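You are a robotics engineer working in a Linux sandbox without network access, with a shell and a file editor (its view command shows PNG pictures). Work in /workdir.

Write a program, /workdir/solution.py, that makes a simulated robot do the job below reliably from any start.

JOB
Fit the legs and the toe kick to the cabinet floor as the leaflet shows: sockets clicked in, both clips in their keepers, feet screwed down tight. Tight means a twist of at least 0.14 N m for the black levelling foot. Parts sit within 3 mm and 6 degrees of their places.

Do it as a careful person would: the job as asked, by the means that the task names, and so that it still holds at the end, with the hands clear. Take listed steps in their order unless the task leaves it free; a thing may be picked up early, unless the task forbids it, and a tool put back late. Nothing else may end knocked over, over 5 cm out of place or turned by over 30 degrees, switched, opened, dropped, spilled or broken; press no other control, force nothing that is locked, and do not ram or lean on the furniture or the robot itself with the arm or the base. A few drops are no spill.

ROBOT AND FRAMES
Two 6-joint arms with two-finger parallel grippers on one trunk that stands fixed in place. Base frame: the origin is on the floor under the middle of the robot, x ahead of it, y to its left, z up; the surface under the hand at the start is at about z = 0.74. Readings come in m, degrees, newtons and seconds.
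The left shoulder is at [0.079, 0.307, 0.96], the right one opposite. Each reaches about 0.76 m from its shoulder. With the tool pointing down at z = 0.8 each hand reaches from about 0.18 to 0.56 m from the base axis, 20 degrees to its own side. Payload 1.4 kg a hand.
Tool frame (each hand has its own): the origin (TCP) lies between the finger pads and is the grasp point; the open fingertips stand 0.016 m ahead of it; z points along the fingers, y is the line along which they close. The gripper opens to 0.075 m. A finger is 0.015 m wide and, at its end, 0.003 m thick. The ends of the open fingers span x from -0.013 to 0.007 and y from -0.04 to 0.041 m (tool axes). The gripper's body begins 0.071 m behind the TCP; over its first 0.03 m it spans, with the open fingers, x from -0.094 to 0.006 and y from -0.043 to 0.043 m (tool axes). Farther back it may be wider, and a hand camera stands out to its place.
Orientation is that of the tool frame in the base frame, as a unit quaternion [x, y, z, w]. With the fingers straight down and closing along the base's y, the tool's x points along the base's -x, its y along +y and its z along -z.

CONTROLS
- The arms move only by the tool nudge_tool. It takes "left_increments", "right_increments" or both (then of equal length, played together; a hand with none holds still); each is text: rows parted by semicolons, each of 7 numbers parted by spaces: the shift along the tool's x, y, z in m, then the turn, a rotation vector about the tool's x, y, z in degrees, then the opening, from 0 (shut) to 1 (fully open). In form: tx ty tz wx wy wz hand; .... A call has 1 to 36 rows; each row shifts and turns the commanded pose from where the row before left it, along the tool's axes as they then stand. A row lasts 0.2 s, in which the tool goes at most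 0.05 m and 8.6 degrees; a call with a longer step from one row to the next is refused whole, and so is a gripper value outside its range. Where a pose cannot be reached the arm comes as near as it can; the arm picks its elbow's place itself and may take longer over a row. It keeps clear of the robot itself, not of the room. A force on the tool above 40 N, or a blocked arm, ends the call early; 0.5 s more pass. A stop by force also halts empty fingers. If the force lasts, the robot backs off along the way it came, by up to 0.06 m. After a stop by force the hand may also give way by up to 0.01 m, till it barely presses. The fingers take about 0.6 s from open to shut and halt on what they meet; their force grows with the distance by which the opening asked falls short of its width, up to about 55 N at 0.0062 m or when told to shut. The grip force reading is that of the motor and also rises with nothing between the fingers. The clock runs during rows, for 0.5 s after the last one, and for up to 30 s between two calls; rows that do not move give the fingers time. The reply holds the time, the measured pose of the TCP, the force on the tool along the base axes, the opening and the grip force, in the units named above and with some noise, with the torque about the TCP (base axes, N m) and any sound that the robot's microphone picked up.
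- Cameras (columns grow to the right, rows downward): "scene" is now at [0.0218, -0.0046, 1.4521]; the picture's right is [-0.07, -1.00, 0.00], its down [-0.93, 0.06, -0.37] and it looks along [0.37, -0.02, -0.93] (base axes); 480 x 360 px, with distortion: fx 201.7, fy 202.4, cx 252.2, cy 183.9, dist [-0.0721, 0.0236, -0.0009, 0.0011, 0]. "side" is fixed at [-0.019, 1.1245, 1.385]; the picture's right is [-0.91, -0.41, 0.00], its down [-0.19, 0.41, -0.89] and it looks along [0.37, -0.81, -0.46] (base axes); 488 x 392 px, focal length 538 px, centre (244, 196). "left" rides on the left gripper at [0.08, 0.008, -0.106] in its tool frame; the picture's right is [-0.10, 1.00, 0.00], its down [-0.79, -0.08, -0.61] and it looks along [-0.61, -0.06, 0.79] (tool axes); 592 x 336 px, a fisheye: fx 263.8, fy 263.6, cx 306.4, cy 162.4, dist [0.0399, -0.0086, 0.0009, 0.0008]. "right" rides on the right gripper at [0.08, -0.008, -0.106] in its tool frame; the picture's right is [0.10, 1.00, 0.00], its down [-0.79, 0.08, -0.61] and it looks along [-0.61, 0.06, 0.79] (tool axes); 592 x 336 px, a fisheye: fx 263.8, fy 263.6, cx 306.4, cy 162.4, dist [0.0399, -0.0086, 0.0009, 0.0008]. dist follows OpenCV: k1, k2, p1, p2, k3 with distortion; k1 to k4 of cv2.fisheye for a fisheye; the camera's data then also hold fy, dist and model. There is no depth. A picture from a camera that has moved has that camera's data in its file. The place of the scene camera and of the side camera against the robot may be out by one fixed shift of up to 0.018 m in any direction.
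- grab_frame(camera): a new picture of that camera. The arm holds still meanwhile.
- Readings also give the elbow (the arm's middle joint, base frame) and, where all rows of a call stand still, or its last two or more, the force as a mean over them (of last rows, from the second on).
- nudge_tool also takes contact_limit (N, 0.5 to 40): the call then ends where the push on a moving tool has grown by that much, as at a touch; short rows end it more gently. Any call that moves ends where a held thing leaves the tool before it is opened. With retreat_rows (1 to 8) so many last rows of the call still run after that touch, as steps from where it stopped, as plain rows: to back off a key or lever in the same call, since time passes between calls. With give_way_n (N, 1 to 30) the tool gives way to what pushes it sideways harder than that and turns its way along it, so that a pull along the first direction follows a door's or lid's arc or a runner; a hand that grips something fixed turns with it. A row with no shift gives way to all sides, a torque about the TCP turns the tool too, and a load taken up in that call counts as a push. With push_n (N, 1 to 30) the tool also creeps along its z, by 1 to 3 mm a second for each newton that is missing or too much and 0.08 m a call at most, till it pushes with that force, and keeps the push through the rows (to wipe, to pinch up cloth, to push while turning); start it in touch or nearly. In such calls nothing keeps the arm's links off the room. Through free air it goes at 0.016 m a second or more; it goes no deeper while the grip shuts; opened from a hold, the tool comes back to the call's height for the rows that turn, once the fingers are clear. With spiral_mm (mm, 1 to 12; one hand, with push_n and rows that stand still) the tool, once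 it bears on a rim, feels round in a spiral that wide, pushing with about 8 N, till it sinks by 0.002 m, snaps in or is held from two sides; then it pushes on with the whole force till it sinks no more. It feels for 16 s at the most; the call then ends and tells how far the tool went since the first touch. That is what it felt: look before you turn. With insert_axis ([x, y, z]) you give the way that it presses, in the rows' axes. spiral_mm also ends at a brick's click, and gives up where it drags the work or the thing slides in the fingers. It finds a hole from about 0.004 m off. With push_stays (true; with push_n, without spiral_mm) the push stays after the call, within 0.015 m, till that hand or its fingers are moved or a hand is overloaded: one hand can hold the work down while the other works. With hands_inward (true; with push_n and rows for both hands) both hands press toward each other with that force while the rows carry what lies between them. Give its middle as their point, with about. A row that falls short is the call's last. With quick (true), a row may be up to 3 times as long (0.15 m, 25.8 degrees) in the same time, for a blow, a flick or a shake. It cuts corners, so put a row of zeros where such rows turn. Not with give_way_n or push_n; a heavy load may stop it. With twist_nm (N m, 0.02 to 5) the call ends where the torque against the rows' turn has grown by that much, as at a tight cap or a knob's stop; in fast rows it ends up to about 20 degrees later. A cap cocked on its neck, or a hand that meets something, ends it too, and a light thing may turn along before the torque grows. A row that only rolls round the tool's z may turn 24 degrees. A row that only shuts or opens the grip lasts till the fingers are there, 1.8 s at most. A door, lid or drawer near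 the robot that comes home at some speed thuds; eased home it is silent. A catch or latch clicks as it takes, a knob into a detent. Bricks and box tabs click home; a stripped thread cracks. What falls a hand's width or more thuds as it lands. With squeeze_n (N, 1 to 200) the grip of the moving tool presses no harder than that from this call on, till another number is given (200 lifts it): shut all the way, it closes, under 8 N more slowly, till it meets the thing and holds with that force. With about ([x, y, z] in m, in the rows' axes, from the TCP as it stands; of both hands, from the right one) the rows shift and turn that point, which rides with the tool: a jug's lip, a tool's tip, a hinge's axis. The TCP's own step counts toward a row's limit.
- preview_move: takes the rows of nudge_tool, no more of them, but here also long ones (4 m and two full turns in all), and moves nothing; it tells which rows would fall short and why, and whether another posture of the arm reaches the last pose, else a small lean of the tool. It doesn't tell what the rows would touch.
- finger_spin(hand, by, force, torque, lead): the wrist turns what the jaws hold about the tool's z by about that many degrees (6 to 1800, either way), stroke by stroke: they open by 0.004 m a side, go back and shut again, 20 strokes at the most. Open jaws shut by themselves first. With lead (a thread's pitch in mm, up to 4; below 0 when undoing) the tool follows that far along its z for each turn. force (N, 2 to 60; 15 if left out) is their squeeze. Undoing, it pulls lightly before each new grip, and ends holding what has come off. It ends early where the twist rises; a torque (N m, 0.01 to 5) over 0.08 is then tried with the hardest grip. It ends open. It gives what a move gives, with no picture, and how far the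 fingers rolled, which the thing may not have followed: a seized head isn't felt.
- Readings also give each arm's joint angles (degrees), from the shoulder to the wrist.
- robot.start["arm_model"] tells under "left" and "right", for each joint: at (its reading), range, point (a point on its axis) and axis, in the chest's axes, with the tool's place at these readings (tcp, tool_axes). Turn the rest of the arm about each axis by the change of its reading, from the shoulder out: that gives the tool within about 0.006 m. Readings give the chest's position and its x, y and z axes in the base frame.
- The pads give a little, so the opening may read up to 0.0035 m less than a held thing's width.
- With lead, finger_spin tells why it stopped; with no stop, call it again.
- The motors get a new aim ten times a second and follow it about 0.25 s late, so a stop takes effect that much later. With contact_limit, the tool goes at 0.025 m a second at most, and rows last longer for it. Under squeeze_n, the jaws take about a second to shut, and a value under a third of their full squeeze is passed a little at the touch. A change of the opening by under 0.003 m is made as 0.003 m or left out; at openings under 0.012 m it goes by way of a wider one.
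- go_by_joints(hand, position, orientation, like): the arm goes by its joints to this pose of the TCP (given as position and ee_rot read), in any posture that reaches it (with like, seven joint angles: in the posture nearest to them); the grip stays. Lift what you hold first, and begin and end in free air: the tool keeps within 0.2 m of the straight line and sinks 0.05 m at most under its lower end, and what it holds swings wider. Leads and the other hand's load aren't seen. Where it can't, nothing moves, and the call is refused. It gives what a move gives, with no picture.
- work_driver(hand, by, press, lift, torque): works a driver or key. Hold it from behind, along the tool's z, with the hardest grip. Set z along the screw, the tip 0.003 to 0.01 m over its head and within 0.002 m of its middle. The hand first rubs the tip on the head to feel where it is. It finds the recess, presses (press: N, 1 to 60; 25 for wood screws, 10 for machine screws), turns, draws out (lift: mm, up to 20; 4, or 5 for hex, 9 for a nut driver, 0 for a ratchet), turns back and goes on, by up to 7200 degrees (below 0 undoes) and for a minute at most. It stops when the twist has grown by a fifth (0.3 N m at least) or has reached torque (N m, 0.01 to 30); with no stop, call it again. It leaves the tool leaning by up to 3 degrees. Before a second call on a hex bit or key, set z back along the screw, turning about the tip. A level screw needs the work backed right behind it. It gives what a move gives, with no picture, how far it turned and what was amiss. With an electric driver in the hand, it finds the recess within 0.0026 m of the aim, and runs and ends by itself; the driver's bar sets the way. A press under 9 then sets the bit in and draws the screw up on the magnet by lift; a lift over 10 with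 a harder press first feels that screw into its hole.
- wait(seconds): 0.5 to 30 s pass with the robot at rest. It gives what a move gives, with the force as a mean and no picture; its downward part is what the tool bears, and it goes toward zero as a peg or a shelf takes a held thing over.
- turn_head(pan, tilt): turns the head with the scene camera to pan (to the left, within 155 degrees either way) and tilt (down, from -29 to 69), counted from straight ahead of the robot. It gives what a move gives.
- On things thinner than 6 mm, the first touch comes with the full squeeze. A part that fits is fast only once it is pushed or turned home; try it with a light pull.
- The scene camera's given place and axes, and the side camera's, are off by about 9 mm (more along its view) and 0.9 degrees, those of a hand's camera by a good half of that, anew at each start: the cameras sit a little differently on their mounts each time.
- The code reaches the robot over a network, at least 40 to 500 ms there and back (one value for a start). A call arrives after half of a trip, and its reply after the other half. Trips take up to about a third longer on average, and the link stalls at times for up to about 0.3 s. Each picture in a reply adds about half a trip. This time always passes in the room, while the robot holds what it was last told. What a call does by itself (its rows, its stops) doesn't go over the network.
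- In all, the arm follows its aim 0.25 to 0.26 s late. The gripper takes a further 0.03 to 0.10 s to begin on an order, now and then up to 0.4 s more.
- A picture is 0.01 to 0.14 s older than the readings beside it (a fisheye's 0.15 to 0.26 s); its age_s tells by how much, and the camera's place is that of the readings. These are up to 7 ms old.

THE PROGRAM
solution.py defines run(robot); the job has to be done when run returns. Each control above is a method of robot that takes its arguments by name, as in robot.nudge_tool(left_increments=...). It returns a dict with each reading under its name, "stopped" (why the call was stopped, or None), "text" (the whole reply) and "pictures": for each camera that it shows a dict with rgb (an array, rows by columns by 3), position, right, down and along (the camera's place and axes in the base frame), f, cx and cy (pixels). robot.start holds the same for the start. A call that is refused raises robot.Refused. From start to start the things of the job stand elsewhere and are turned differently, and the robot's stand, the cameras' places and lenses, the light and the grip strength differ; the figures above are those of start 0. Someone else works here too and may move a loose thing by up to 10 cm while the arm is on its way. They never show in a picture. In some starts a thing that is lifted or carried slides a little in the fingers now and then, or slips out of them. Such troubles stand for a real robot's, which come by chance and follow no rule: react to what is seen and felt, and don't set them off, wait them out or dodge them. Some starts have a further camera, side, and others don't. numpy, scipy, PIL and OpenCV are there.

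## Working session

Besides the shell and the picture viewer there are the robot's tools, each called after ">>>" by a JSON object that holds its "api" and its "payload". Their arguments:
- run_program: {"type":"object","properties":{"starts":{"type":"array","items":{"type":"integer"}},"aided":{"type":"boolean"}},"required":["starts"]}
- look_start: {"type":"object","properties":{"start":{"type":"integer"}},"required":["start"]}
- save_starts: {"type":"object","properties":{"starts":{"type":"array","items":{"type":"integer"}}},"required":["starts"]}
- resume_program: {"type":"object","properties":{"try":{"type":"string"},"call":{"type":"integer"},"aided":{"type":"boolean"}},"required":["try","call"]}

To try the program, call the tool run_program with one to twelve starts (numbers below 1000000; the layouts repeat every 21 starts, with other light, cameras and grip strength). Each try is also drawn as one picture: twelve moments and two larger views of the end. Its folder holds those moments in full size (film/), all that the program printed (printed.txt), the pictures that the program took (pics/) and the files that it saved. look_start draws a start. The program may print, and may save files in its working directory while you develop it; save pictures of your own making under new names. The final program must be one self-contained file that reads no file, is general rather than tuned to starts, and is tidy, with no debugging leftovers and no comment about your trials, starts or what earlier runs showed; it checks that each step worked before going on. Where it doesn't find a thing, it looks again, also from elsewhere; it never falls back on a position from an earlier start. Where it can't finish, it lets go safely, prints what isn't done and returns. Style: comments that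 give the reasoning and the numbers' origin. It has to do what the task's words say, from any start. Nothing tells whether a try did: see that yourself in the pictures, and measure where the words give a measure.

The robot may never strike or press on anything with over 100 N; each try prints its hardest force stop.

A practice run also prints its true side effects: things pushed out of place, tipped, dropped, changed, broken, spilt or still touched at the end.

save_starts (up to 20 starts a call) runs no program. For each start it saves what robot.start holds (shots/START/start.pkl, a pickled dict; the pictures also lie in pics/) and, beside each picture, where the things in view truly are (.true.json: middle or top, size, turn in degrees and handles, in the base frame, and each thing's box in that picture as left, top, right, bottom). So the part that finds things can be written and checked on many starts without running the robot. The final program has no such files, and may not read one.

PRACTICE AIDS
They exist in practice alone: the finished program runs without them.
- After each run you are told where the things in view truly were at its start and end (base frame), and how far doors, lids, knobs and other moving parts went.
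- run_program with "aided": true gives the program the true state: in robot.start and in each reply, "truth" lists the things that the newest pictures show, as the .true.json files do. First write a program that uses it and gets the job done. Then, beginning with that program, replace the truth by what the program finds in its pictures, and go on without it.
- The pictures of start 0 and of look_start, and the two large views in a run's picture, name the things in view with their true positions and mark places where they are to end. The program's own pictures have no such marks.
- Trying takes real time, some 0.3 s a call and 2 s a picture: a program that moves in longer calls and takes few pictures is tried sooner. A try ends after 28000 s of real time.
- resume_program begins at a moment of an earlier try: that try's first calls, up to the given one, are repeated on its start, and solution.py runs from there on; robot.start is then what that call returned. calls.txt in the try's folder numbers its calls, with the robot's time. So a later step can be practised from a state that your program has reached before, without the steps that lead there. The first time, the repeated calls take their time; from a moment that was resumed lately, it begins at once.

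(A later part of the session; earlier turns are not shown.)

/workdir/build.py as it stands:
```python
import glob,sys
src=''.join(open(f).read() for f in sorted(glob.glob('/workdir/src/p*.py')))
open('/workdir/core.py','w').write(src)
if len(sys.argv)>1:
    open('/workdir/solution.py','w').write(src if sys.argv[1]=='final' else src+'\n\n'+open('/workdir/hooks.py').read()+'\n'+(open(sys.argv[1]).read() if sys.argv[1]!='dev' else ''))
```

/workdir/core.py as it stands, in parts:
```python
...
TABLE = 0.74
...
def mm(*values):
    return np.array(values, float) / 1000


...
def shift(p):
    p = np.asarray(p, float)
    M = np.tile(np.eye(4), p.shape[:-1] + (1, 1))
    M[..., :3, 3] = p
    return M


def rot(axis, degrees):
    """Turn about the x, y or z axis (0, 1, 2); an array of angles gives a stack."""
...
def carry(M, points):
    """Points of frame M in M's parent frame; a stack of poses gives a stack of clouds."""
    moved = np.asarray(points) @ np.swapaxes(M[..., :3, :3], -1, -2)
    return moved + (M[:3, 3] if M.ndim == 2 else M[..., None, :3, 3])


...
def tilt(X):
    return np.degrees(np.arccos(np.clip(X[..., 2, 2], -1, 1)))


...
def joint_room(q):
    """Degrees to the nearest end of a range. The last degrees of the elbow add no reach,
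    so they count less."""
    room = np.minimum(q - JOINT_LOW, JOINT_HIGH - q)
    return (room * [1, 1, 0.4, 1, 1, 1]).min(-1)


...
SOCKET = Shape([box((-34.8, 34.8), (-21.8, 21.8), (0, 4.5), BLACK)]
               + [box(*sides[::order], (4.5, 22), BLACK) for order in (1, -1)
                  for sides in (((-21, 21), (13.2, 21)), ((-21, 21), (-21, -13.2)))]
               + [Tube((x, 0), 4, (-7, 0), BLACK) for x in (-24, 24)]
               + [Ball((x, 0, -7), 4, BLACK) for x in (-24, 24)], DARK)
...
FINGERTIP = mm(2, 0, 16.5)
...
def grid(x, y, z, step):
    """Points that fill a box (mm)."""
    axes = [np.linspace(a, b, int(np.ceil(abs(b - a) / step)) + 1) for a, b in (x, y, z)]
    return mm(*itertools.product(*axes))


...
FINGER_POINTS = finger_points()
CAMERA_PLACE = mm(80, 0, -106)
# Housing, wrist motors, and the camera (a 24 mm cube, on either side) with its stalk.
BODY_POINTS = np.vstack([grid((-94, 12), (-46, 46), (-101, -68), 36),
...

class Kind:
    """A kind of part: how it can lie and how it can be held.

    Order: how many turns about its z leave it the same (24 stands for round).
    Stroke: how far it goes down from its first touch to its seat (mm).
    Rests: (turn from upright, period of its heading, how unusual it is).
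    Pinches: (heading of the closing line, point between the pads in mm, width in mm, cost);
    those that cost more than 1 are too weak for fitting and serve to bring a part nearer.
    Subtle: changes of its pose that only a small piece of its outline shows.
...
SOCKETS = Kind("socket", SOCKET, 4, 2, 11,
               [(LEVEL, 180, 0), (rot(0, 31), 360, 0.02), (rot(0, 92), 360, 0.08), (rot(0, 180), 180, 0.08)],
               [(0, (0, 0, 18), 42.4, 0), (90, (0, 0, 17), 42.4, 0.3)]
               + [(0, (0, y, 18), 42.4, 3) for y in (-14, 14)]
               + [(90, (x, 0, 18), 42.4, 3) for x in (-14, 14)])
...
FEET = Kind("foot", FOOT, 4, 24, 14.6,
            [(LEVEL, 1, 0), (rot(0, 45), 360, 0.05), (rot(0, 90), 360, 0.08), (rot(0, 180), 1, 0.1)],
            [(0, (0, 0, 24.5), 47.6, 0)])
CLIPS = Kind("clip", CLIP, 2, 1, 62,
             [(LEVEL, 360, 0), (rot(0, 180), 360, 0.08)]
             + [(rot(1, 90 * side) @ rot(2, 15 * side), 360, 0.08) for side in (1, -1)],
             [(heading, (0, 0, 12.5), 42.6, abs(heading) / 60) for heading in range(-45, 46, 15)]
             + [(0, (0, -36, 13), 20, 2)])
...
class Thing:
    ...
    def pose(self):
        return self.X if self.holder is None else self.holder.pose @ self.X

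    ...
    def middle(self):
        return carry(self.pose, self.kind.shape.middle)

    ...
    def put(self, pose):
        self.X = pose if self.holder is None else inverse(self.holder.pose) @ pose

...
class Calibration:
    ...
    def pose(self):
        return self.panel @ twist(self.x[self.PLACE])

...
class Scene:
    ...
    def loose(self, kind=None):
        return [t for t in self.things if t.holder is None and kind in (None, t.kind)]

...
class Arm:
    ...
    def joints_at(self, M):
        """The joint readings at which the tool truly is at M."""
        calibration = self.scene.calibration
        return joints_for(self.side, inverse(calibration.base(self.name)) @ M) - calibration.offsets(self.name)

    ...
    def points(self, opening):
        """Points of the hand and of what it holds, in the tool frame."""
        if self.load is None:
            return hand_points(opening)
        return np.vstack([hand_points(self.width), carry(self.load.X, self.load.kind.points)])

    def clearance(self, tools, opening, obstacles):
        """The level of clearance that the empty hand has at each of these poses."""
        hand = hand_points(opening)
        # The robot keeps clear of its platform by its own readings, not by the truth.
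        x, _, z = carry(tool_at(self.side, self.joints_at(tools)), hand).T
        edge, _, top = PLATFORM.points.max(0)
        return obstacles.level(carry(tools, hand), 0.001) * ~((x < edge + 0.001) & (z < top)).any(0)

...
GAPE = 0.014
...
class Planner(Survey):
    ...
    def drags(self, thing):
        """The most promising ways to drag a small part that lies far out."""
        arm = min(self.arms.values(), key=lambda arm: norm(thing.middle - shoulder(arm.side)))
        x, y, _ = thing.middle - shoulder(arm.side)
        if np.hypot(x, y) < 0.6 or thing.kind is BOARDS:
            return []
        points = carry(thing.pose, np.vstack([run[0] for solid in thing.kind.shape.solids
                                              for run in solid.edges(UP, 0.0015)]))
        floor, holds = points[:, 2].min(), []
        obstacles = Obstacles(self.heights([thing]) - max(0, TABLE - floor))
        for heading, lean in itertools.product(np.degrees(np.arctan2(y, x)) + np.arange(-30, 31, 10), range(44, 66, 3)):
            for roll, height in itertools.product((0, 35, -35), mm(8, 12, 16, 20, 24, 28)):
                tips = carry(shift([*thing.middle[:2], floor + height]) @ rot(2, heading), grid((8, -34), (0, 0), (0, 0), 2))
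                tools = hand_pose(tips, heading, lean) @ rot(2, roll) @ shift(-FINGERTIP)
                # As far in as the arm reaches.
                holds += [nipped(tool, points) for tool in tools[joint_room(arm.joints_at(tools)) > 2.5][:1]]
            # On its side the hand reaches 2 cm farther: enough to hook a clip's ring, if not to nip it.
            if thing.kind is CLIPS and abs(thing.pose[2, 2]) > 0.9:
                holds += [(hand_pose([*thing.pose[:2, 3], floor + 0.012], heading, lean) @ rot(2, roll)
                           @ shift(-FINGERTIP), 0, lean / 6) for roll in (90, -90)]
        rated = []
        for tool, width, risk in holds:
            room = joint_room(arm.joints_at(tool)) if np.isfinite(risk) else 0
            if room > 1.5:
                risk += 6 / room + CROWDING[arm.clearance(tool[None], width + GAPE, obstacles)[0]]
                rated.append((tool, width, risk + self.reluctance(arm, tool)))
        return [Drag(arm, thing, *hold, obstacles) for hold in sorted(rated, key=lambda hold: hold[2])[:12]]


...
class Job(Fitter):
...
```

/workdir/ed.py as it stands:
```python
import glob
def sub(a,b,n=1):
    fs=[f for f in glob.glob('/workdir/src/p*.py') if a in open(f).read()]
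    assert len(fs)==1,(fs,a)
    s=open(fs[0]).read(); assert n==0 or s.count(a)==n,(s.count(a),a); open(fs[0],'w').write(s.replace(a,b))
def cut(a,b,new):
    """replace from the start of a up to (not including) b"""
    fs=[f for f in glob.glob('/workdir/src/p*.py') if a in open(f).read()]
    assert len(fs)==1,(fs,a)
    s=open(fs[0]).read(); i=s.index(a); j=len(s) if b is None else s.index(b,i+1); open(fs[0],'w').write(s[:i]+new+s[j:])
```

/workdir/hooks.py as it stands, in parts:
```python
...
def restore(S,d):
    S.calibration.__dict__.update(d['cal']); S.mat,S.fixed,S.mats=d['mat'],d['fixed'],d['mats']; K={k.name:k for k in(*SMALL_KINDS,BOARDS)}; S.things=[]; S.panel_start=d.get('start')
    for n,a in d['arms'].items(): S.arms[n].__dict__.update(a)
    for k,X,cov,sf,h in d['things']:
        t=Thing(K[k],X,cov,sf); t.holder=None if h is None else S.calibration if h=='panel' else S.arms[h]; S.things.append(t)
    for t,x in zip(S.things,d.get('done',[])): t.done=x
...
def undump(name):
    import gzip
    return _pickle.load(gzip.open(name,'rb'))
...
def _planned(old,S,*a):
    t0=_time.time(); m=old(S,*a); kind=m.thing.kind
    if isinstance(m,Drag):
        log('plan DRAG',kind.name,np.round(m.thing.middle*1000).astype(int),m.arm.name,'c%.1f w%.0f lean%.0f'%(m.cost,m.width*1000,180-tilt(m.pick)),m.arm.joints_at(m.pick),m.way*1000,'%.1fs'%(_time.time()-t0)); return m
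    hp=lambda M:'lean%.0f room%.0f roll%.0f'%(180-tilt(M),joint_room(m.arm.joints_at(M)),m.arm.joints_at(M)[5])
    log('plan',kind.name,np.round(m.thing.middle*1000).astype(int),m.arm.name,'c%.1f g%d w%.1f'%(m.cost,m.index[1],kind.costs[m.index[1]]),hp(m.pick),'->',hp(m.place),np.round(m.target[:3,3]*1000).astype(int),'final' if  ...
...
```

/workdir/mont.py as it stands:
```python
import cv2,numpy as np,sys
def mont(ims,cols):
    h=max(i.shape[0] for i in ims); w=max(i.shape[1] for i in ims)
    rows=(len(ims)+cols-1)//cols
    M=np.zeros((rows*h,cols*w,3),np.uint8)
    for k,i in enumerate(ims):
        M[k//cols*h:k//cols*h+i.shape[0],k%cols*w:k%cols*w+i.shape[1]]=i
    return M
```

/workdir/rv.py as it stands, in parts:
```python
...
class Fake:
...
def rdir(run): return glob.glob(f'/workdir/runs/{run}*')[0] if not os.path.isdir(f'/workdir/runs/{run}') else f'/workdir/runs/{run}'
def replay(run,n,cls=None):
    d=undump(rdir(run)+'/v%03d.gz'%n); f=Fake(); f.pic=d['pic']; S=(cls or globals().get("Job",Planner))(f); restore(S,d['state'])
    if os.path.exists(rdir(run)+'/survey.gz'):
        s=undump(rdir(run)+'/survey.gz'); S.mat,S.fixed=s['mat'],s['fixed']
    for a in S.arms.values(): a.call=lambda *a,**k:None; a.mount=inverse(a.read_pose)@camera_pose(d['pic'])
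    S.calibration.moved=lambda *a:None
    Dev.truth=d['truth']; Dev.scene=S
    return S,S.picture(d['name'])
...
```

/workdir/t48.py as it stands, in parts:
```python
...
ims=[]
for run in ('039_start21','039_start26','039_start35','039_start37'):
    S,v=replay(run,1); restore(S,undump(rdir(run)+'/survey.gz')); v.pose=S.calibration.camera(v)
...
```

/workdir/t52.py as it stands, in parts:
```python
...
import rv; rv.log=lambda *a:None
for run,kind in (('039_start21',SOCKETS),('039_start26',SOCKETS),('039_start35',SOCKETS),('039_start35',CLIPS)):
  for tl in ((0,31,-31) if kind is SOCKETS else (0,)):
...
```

```bash
cd /workdir && cat > ed8.py <<'E'
from ed import *
cut('# Housing, wrist motors, and the camera','class Kind:','''# Housing, wrist motors and the camera's stalk. The camera is a 24 mm cube, 8 mm to the arm's side.
BODY_POINTS = np.vstack([grid((-94, 12), (-46, 46), (-101, -68), 36),
                         grid((-80, -8), (-36, 36), (-195, -125), 36),
                         grid((-120, -120), (-30, 30), (-195, -140), 60),
                         grid((30, 60), (0, 0), (-110, -110), 15)])
CAMERA_POINTS = carry(shift(CAMERA_PLACE) @ rot(1, -37.5), grid((-12, 12), (-13, 13), (-24, 0), 26))


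def hand_points(opening, side=0):
    one = FINGER_POINTS + [0, opening / 2, 0]
    return np.vstack([one, one * [1, -1, 1], BODY_POINTS, CAMERA_POINTS + mm(0, 8 * side, 0)])


''')
sub('''            return hand_points(opening)
        return np.vstack([hand_points(self.width), carry''','''            return hand_points(opening, self.side)
        return np.vstack([hand_points(self.width, self.side), carry''')
sub('hand = hand_points(opening)','hand = hand_points(opening, self.side)')
sub('''np.arange(-30, 31, 10), range(44, 66, 3)):
            for roll, height in itertools.product((0, 35, -35), mm(8, 12, 16, 20, 24, 28)):''','''np.arange(-24, 25, 8), range(44, 69, 3)):
            for roll, height in itertools.product(range(-60, 61, 15), np.arange(0.008, 0.033, 0.004)):''')
sub('joint_room(arm.joints_at(tools)) > 2.5][:1]]','joint_room(arm.joints_at(tools)) > 1][:1]]')
sub('''            if room > 1.5:
                risk += 6 / room +''','''            if room > 0.5:
                risk += 2 / room +''')
E
python3 ed8.py && python3 build.py && cat > t53.py <<'E'
from rv import *
import rv,time; rv.log=lambda *a:None
for run,kind in (('039_start21',SOCKETS),('039_start26',SOCKETS),('039_start35',SOCKETS),('039_start37',SOCKETS),('039_start35',CLIPS),('039_start21',FEET)):
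  for tl in ((0,31,-31) if kind is SOCKETS else (0,)):
    S=Job(Fake()); restore(S,undump(rdir(run)+'/survey.gz'))
    thing=max(S.loose(kind),key=lambda t:t.middle[0]); S.things=[t for t in S.things if t is thing or t.kind is not SOCKETS]
    if tl:
        R=rot(2,thing.heading)@rot(0,tl); thing.put(shift([*thing.pose[:2,3],TABLE-carry(R,SOCKET.points)[:,2].min()])@R)
    t0=time.time(); ds=sorted(S.drags(thing),key=lambda d:d.cost); print(run,kind.name,tl,'%.1fs'%(time.time()-t0))
    for d in ds[:2]:
        q=d.arm.joints_at(d.pick); P=carry(d.pick,hand_points(d.width+GAPE,d.arm.side))
        print('   c%.1f w%.0f lean%.0f'%(d.cost,d.width*1000,180-tilt(d.pick)),q,d.way*1000,'tip',(carry(d.pick,FINGERTIP)-thing.middle)*1000,'cam%.0f'%((P[-8:,2].min()-TABLE)*1000),'hover room %.1f'%joint_room(d.arm.joints_at(d.hover)))
E
python3 t53.py
```

```text
039_start21 socket 0 1.3s
   cinf w46 lean59 [  1.6  86.4  29.7  13.2 -24.7 -33.2] [-4.5  8.9  0. ] tip [-26.4  10.7  -5.9] cam-11 hover room 11.2
   cinf w54 lean59 [  0.7  88.4  26.4  14.3 -24.  -47.6] [-4.5  8.9  0. ] tip [-17.1   9.8  -4.9] cam-5 hover room 10.8
039_start21 socket 31 1.3s
   c28.8 w24 lean65 [-11.4  90.3  28.5   3.   21.5 -51.4] [-78.3 -16.4   0. ] tip [-16.3  -1.1   8.1] cam17 hover room 12.3
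   c29.3 w23 lean65 [-11.7  90.5  27.4   3.9  21.8 -51.2] [-79.9   4.4   0. ] tip [-16.1  -4.6  10.5] cam19 hover room 12.1
039_start21 socket -31 1.3s
   c28.3 w31 lean56 [-3.7 81.6 38.3  9.9 13.1 52. ] [-79.3  90.    0. ] tip [-20.    6.7   3.1] cam29 hover room 13.2
   c29.0 w27 lean56 [  2.6  85.6  31.3  12.7 -11.9  49.8] [-79.3  90.    0. ] tip [-23.4   7.3   4.5] cam45 hover room 11.9
039_start26 socket 0 1.2s
   c29.1 w50 lean59 [ 5.3 87.3 27.4 10.1  5.5 31.8] [-98.2 -69.    0. ] tip [-15.2  -4.3   3.4] cam10 hover room 11.7
   c29.5 w48 lean62 [ 7.3 88.9 26.5  6.2 -3.  26.7] [-77.  -92.1   0. ] tip [-9.2 -2.8  4.1] cam2 hover room 12.1
039_start26 socket 31 1.2s
   c26.7 w24 lean68 [ 13.4  91.4  28.3  -2.1 -23.8  48. ] [-98.4 -68.6   0. ] tip [-17.3   2.5   9.5] cam24 hover room 12.7
   c27.0 w23 lean68 [ 13.6  90.8  29.1  -2.3 -24.   47.9] [-98.4 -68.6   0. ] tip [-18.    4.3  10.8] cam25 hover room 12.8
039_start26 socket -31 1.2s
   c27.1 w44 lean62 [ 6.2 85.1 33.   3.6  5.1 31.1] [-81.6 -57.8   0. ] tip [-10.9   3.8   8.9] cam8 hover room 13.0
   c27.2 w44 lean62 [ 6.1 86.1 31.7  3.9  5.3 31.2] [-76.6 -92.4   0. ] tip [-10.    2.3   5.7] cam4 hover room 12.8
039_start35 socket 0 1.3s
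   c32.9 w51 lean56 [ 14.9  86.2  26.8  12.3 -10.7  18.7] [-79.8   6.    0. ] tip [-22.6   0.6   2.5] cam17 hover room 11.0
   c33.4 w48 lean53 [ 10.4  84.9  27.2  16.   -6.7 -39.1] [-72.1 -34.7   0. ] tip [-23.6   0.2   4. ] cam20 hover room 10.6
039_start35 socket 31 1.4s
   c28.0 w43 lean56 [  9.7  83.8  30.8  10.3  -6.6 -38.5] [-72.2 -34.4   0. ] tip [-15.   -4.3   6.3] cam15 hover room 11.7
   c29.4 w34 lean59 [10.2 80.4 39.9  2.4 13.3 34.1] [-72.2 -34.4   0. ] tip [-18.4  11.2   7. ] cam14 hover room 13.8
039_start35 socket -31 1.3s
   c28.9 w25 lean62 [  2.6  88.2  28.9   3.8  20.8 -52.4] [-72. -35.   0.] tip [-17.6  -8.    9.4] cam25 hover room 12.0
   c29.7 w24 lean65 [  2.5  89.6  29.1  -0.9  21.4 -53.6] [-72. -35.   0.] tip [-12.5  -6.2   8.2] cam17 hover room 12.5
039_start37 socket 0 1.4s
   c25.3 w31 lean56 [-14.9  75.7  50.8   1.    0.8 -41.2] [-118.    21.6    0. ] tip [ -7.9 -20.6   1.4] cam20 hover room 16.7
   c25.4 w43 lean53 [ -4.1  83.1  28.4  22.9 -26.6 -18.1] [-118.    21.6    0. ] tip [-10.9   8.9   7.4] cam24 hover room 9.3
039_start37 socket 31 1.6s
   c24.0 w23 lean65 [-11.6  74.   63.4 -16.7  19.8  72.4] [-118.    21.9    0. ] tip [1.9 6.8 6.4] cam27 hover room 21.2
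   c24.2 w23 lean62 [-11.4  74.5  59.8 -10.4  19.   73.6] [-118.    21.9    0. ] tip [2.7 5.7 4.5] cam32 hover room 19.8
039_start37 socket -31 1.6s
   c25.8 w43 lean50 [-10.5  79.4  36.9  19.9  15.4  62.5] [-119.6   -9.9    0. ] tip [0.4 6.6 7.2] cam47 hover room 11.3
   c25.9 w43 lean47 [-10.9  82.1  29.3  27.8  14.8  63.8] [-118.1   21.4    0. ] tip [-5.1  0.2  7. ] cam54 hover room 9.0
039_start35 clip 0 1.1s
   cinf w0 lean56 [ 8.2 87.7 34.1  2.2  3.5 93.4] [-5.8  8.2  0. ] tip [-10.3   3.1   2. ] cam55 hover room 13.4
   cinf w0 lean53 [ 6.2 89.3 27.8 10.7 11.3 99.8] [-5.8  8.2  0. ] tip [-10.3   3.1   2. ] cam61 hover room 11.6
039_start21 foot 0 2.3s
   c24.8 w47 lean50 [-20.7  80.3  35.7  16.1  -0.3  -2.8] [-75.9  92.9   0. ] tip [ 7.5 -2.8 -3.7] cam18 hover room 11.8
   c24.8 w47 lean53 [-20.7  75.6  45.5   8.   -0.3  -2.7] [-75.9  92.9   0. ] tip [ 7.5 -2.8  4.3] cam18 hover room 14.6
```

```bash
cd /workdir; ls; wc -l src/*; cat build.py; cat hooks.py
```

```text
__pycache__
b1.py
b2.py
b3.py
b4.py
b5.py
build.py
c1.py
c2.py
c3.py
cam.py
core.py
d1.py
d2.py
dev.py
e1.py
e2.py
e3.py
e4.py
e5.py
e6.py
e7.py
e8.py
e9.py
ed.py
ed1.py
ed2.py
ed3.py
ed4.py
ed5.py
ed6.py
ed7.py
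ed8.py
fs.py
g.sh
hooks.py
kin.py
lg.sh
lint.py
mont.py
mv.py
pics
rect.py
rs.py
rs2.py
runs
rv.py
sf.py
shapefit.py
shapes.py
sheet.py
shots
solution.py
src
src_031
src_038
src_040
src_v1
start0
survey.gz
t1.py
t10.py
t11.py
t12.py
t13.py
t14.py
t2.py
t20.py
t21.py
t22.py
t23.py
t24.py
t25.py
t3.py
t30.py
t31.py
t32.py
t33.py
t34.py
t35.py
t36.py
t37.py
t38.py
t39.py
t4.py
t40.py
t41.py
t42.py
t43.py
t44.py
t45.py
t46.py
t47.py
t48.py
t49.py
t5.py
t50.py
t51.py
t52.py
t53.py
t6.py
t7.py
t8.py
t9.py
tmp
tp.py
u1.py
u2.py
u3.py
u4.py
up.py
ut.py
vis.py
z.py
zc.py
   194 src/p1_geometry.py
   189 src/p2_shapes.py
   336 src/p3_vision.py
   149 src/p4_kinds.py
   517 src/p5_world.py
   227 src/p6_arm.py
   107 src/p7_survey.py
   262 src/p8_plan.py
   653 src/p9_job.py
  2634 total
import glob,sys
src=''.join(open(f).read() for f in sorted(glob.glob('/workdir/src/p*.py')))
open('/workdir/core.py','w').write(src)
if len(sys.argv)>1:
    open('/workdir/solution.py','w').write(src if sys.argv[1]=='final' else src+'\n\n'+open('/workdir/hooks.py').read()+'\n'+(open(sys.argv[1]).read() if sys.argv[1]!='dev' else ''))
# ---- development hooks
import time as _time, pickle as _pickle, json as _json, glob as _glob, os as _os, traceback as _tb
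np.set_printoptions(precision=1,suppress=True,linewidth=220)
_LOG=open('log.txt','w',buffering=1); _T0=_time.time(); _ST=int(_os.getcwd().split('start')[-1].split('_')[0])
def log(*a): print('%4.0f'%(_time.time()-_T0),*a,file=_LOG)
def kname(n): return [k for k in('socket','foot','clip','board','panel','leg') if k in n][0].replace('board','toe kick')
def yaw(X): return np.degrees(np.arctan2(X[1,0],X[0,0]))
def fmt(X): return '%s %s'%(np.round(X[:3,3]*1000,1),np.round(np.degrees(Rotation.from_matrix(X[:3,:3]).as_rotvec()),1))
_CENTRE={'socket':5.5,'leg':39,'foot':15.5}
class Dev:
    t=0; truth=[]; pics=0; calls=0; scene=None; last=None
def truth0():
    T={}
    for f in _glob.glob(f'/workdir/shots/{_ST%21}/pics/*.true.json'):
        for t in _json.load(open(f))['things']: T[(t['name'],tuple(t['centre']))]=t
    return list(T.values())
def versus(t,tr):
    if not tr: return '%s %s t%.0f'%(t.kind.name,np.round(t.middle*1000).astype(int),tilt(t.pose))
    u=min(tr,key=lambda u:norm(u['centre']-t.middle)); per=360/len(t.kind.alike); dy=(yaw(t.pose)-u['yaw']+per/2)%per-per/2
    return '%s%s %s y%.0f t%.0f/%d d%.2f'%(t.kind.name,'' if kname(u['name'])==t.kind.name else '!='+kname(u['name']),np.round((t.middle-u['centre'])*1000).astype(int),dy if per>20 else 0,tilt(t.pose),u['tilt'],t.seen_from)
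def panel_versus(S,tr):
    for u in tr:
        if 'panel' in u['name']: return 'panel err %s %.1f'%(np.round((S.panel[:3,3]-u['centre'])*1000-[0,0,9],1),(yaw(S.panel)-u['yaw']+180)%360-180)
def draw(v,bodies,s=2):
    im=cv2.resize((255*(v.rgb[:,:,::-1]/255.)**0.7).astype('uint8'),None,fx=s,fy=s,interpolation=cv2.INTER_CUBIC)
    for i,(sh,X) in enumerate(bodies):
        if sh in (HOUSING,PLATFORM): continue
        for p in Outline(v,sh,X,bodies[:i]+bodies[i+1:],1).uv: cv2.circle(im,tuple(int(a) for a in np.round((p+.5)*s-.5)),int(s>=4),(0,0,255),-1)
    return np.ascontiguousarray(im[::-1,::-1] if v.fisheye else im)
def state(S):
    import copy
    c=S.calibration
    return dict(cal=dict(c.__dict__),mat=S.mat,fixed=S.fixed,mats=dict(S.mats),start=getattr(S,'panel_start',None),
      things=[(t.kind.name,t.X,t.cov,t.seen_from,None if t.holder is None else 'panel' if t.holder is c else t.holder.name) for t in S.things],done=[t.done for t in S.things],
      arms={n:{k:v for k,v in a.__dict__.items() if k!='scene'} for n,a in S.arms.items()})
def restore(S,d):
    S.calibration.__dict__.update(d['cal']); S.mat,S.fixed,S.mats=d['mat'],d['fixed'],d['mats']; K={k.name:k for k in(*SMALL_KINDS,BOARDS)}; S.things=[]; S.panel_start=d.get('start')
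    for n,a in d['arms'].items(): S.arms[n].__dict__.update(a)
    for k,X,cov,sf,h in d['things']:
        t=Thing(K[k],X,cov,sf); t.holder=None if h is None else S.calibration if h=='panel' else S.arms[h]; S.things.append(t)
    for t,x in zip(S.things,d.get('done',[])): t.done=x
def dump(o,name):
    import gzip
    with gzip.open(name,'wb',1) as f: _pickle.dump(o,f)
def undump(name):
    import gzip
    return _pickle.load(gzip.open(name,'rb'))
class Spy:
    def __init__(s,robot): s.r=robot; s.start=robot.start; s.Refused=robot.Refused; Dev.truth=robot.start.get('truth',[])
    def __getattr__(s,name):
        def f(**k):
            r=getattr(s.r,name)(**k); Dev.calls+=1
            if name=='grab_frame': Dev.pic=r['pictures'][k['camera']]; Dev.truth=r.get('truth',[])
            if name!='grab_frame': Dev.t=r.get('t',0)
            extra=[l for l in r['text'].split('\n') if not l.startswith(('t:','left_','right_','left joints','right joints','chest','head pan','stops so far'))]
            if extra and name!='grab_frame': log('  call',Dev.calls,name,{a:b for a,b in k.items() if 'incr' not in a},' | '.join(extra)[:400])
            return r
        return f
def wrap(cls,name):
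    def deco(g):
        old=getattr(cls,name); setattr(cls,name,lambda *a,**k:g(old,*a,**k))
    return deco
@wrap(Scene,'picture')
def _(old,S,name):
    v=old(S,name); Dev.pics+=1; Dev.scene=S
    d=state(S); d['mat']=d['fixed']=None
    dump(dict(pic=Dev.pic,name=name,state=d,truth=Dev.truth),'v%03d.gz'%Dev.pics); log('picture',Dev.pics,name,'call',Dev.calls); return v
@wrap(Calibration,'learn')
def _(old,c,predict,view,fit):
    X,cov=c.expect(predict,view); old(c,predict,view,fit)
    log('  learn',predict.__name__,'q%.2f s%.2f n%.0f'%(fit.quality,fit.score,fit.support),fmt(inverse(X)@fit.X),'off',c.offsets(view.name) if view.name in SIDES else '',panel_versus(Dev.scene,Dev.truth) if c.panel is not None else '')
@wrap(Scene,'see')
def _(old,S,view,thing,*a,**k):
    X=thing.pose; r=old(S,view,thing,*a,**k); f=Dev.last
    log('  see',r,'q%.2f s%.2f n%.0f c%.2f'%(f.quality,f.score,f.support,f.colours()[0] if f.support else 0),fmt(inverse(X)@thing.pose),versus(thing,Dev.truth)); return r
@wrap(Scene,'add')
def _(old,S,thing):
    old(S,thing)
    if thing.seen_from<0.6 or thing.kind is BOARDS: log('  add',versus(thing,Dev.truth))
_best_fit=best_fit
def best_fit(*a,**k):
    Dev.last=_best_fit(*a,**k); return Dev.last
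def guarded(f):
    def run(robot):
        try: f(Spy(robot))
        except (Exception,TooMany): log(_tb.format_exc()); print(_tb.format_exc()[-300:])
    return run
@wrap(Arm,'settle')
def _(old,A,goal,point=PAD,*a,**k):
    n=Dev.calls; r=old(A,goal,point,*a,**k); o=A.off(goal,point); log('  settle',Dev.calls-n,o[:3]*1000,np.degrees(o[3:])); return r
def _planned(old,S,*a):
    t0=_time.time(); m=old(S,*a); kind=m.thing.kind
    if isinstance(m,Drag):
        log('plan DRAG',kind.name,np.round(m.thing.middle*1000).astype(int),m.arm.name,'c%.1f w%.0f lean%.0f'%(m.cost,m.width*1000,180-tilt(m.pick)),m.arm.joints_at(m.pick),m.way*1000,'%.1fs'%(_time.time()-t0)); return m
    hp=lambda M:'lean%.0f room%.0f roll%.0f'%(180-tilt(M),joint_room(m.arm.joints_at(M)),m.arm.joints_at(M)[5])
    log('plan',kind.name,np.round(m.thing.middle*1000).astype(int),m.arm.name,'c%.1f g%d w%.1f'%(m.cost,m.index[1],kind.costs[m.index[1]]),hp(m.pick),'->',hp(m.place),np.round(m.target[:3,3]*1000).astype(int),'final' if m.final else 'STAGE','%.1fs'%(_time.time()-t0)); return m
wrap(Planner,'plan')(_planned); wrap(Planner,'plan_aside')(_planned)
def checkpoint(S,name=''):
    dump(state(S),'cp_%d.gz'%Dev.calls); log('CHECKPOINT',name,Dev.calls)
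def resumed(robot,run,call,cls=None):
    pics=_pickle.load(open(f'/workdir/shots/{_ST%21}/start.pkl','rb'))['pictures']; robot.start=dict(robot.start,pictures=pics)
    S=(cls or Job)(robot); restore(S,undump(f'/workdir/runs/{run}/cp_{call}.gz')); Dev.scene=S; Dev.calls=call; Dev.resumed=True; return S
def stat(A,goal,thing,tag):
    o=A.off(goal,thing.X[:3,3]); log(tag,'off',o[:3]*1000,np.degrees(o[3:]),'F',A.force,'w%.1f'%(A.width*1000),'aim-read',(A.aim-A.read_pose)[:3,3]*1000)
def true_in(t,seat):
    P=[u for u in Dev.truth if 'panel' in u['name']]; 
    if not P or not Dev.truth: return 'no truth'
    P=P[0]; u=min(Dev.truth,key=lambda u:norm(u['centre']-t.middle)); S=Dev.scene
    F=shift(np.add(P['centre'],[0,0,.009]))@rot(2,np.clip((yaw(S.panel)-P['yaw']+180)%360-180,-.5,.5)+P['yaw'])@seat
    c={'socket':(0,0,5.5),'leg':(0,0,39),'foot':(0,0,15.5),'clip':(0,-11,10),'toe kick':(0,4,42.5)}[t.kind.name]; per=360/len(t.kind.alike)
    return 'TRUE %s y%.0f t%d'%(carry(inverse(F),u['centre'])*1000-c,(u['yaw']-yaw(F)+per/2)%per-per/2,u['tilt'])
def rel(t,seat):
    S=Dev.scene; X=min(inverse(S.panel@seat)@t.pose@t.kind.alike,key=lambda X:gap(X,LEVEL)[1]); return fmt(X)+' '+true_in(t,seat)
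def seat_of(t): return min(Dev.scene.seats(t.kind),key=lambda X:norm(((Dev.scene.panel@X)[:3,3]-t.pose[:3,3])[:2]))
def read_rel(t): return fmt(min(inverse(Dev.scene.panel@seat_of(t))@t.pose@t.kind.alike,key=lambda X:gap(X,LEVEL)[1]))
@wrap(Arm,'work')
def _(old,A,*a,**k):
    r=old(A,*a,**k); log('>>   work',Dev.calls,read_rel(A.load) if A.load else '','F',A.force,'T',np.round(r[A.name+'_ft_torque'],2).tolist(),'w%.1f'%(A.width*1000)); return r
@wrap(Job,'watch')
def _(old,S,t):
    try: return old(S,t)
    finally: log('>> watch',Dev.pics,'q%.2f'%Dev.last.quality,rel(t,seat_of(t)))
@wrap(Job,'lower')
def _(old,S,t,most):
    A=t.holder; o=A.send; z=[]
    def send(*a,**k):
        r=o(*a,**k); z.append((round(A.pose[2,3]*1000,1),round(A.force[2],1))); return r
    A.send=send; old(S,t,most); del A.send; log('>> lower',' '.join('%.1f:%.1f'%p for p in z),read_rel(t))
@wrap(Job,'step')
def _(old,S,kind,seat):
    checkpoint(S); log('== STEP',kind.name,np.round((S.panel@seat)[:2,3]*1000),'call',Dev.calls,'t%.0f'%Dev.t,'cpu%.0f'%_time.process_time()); old(S,kind,seat)
    t=S.in_seat(kind,seat); log('== result',kind.name,t and t.done,t and rel(t,seat))
@wrap(Job,'note')
def _(old,S,trouble):
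    log('!! TROUBLE',trouble,'call',Dev.calls,'pic',Dev.pics,' '.join(f.name for f in _tb.extract_tb(trouble.__traceback__) if f.name not in('_','<lambda>','_planned'))); old(S,trouble); checkpoint(S)
    if not isinstance(trouble,Trouble): log(_tb.format_exc())
    Dev.troubles=getattr(Dev,'troubles',0)+1
    if Dev.troubles>=MAX_TROUBLES: raise TooMany('too many troubles')
MAX_TROUBLES=9
class TooMany(BaseException): pass
@wrap(Job,'gather')
def _(old,S):
    if not Dev.resumed: surveyed(S)
    old(S)
Dev.resumed=False
def surveyed(S):
    tr=truth0(); dump(state(S),'survey.gz'); log('== survey',panel_versus(S,tr),len(S.things),[k.name for k in S.missing()],'; '.join(versus(t,tr) for t in S.things))
@wrap(Job,'stroke')
def _(old,S,sweep,h):
    r=old(S,sweep,h); log('>> stroke',sweep.arm.name,sweep.headings[[0,-1]],'lean%.0f'%(180-tilt(sweep.grasp)),r[0],'%.0f h%.1f'%(r[1],r[2]*1000)); return r
@wrap(Job,'measure')
def _(old,S,t,v):
    r=old(S,t,v); log('>> measure',Dev.pics,r,'q%.2f'%Dev.last.quality,rel(t,seat_of(t))); return r
@wrap(Job,'measure_board')
def _(old,S,t):
    old(S,t); log('>> check_board',rel(t,seat_of(t)))
@wrap(Job,'grasp')
def _(old,S,m,*a):
    old(S,m,*a); log('>> grasped',m.thing.kind.name,'w%.1f'%(m.arm.width*1000),'call',Dev.calls)
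_run=run
run=guarded(_run)
def go_on(robot,name,call):
    S=resumed(robot,name,call); start=S.panel_start
    def prepare():
        if start is not None: S.panel_start=start
        if any(a.load or not a.opening for a in S.arms.values()): S.recover()
        if not any(t.done for t in S.things): Job.prepare(S)
    S.prepare=prepare; S.work(); S.finish()
for _n in ('draw_panel','push_panel','draw_nearer'):
    @wrap(Job,_n)
    def _(old,S,a,_n=_n):
        checkpoint(S); log('== ',_n,a*1000 if _n!='draw_nearer' else '','call',Dev.calls); old(S,a); log('== done',_n,fmt(S.panel),panel_versus(S,Dev.truth))
def at_picture(robot,run,n,call):
    pics=_pickle.load(open(f'/workdir/shots/{_ST%21}/start.pkl','rb'))['pictures']; robot.start=dict(robot.start,pictures=pics)
    S=Job(robot); d=undump(f'/workdir/runs/{run}/v%03d.gz'%n)['state']; s=undump(f'/workdir/runs/{run}/survey.gz'); d['mat'],d['fixed']=s['mat'],s['fixed']
    restore(S,d); Dev.scene=S; Dev.calls=call; Dev.resumed=True; return S
```

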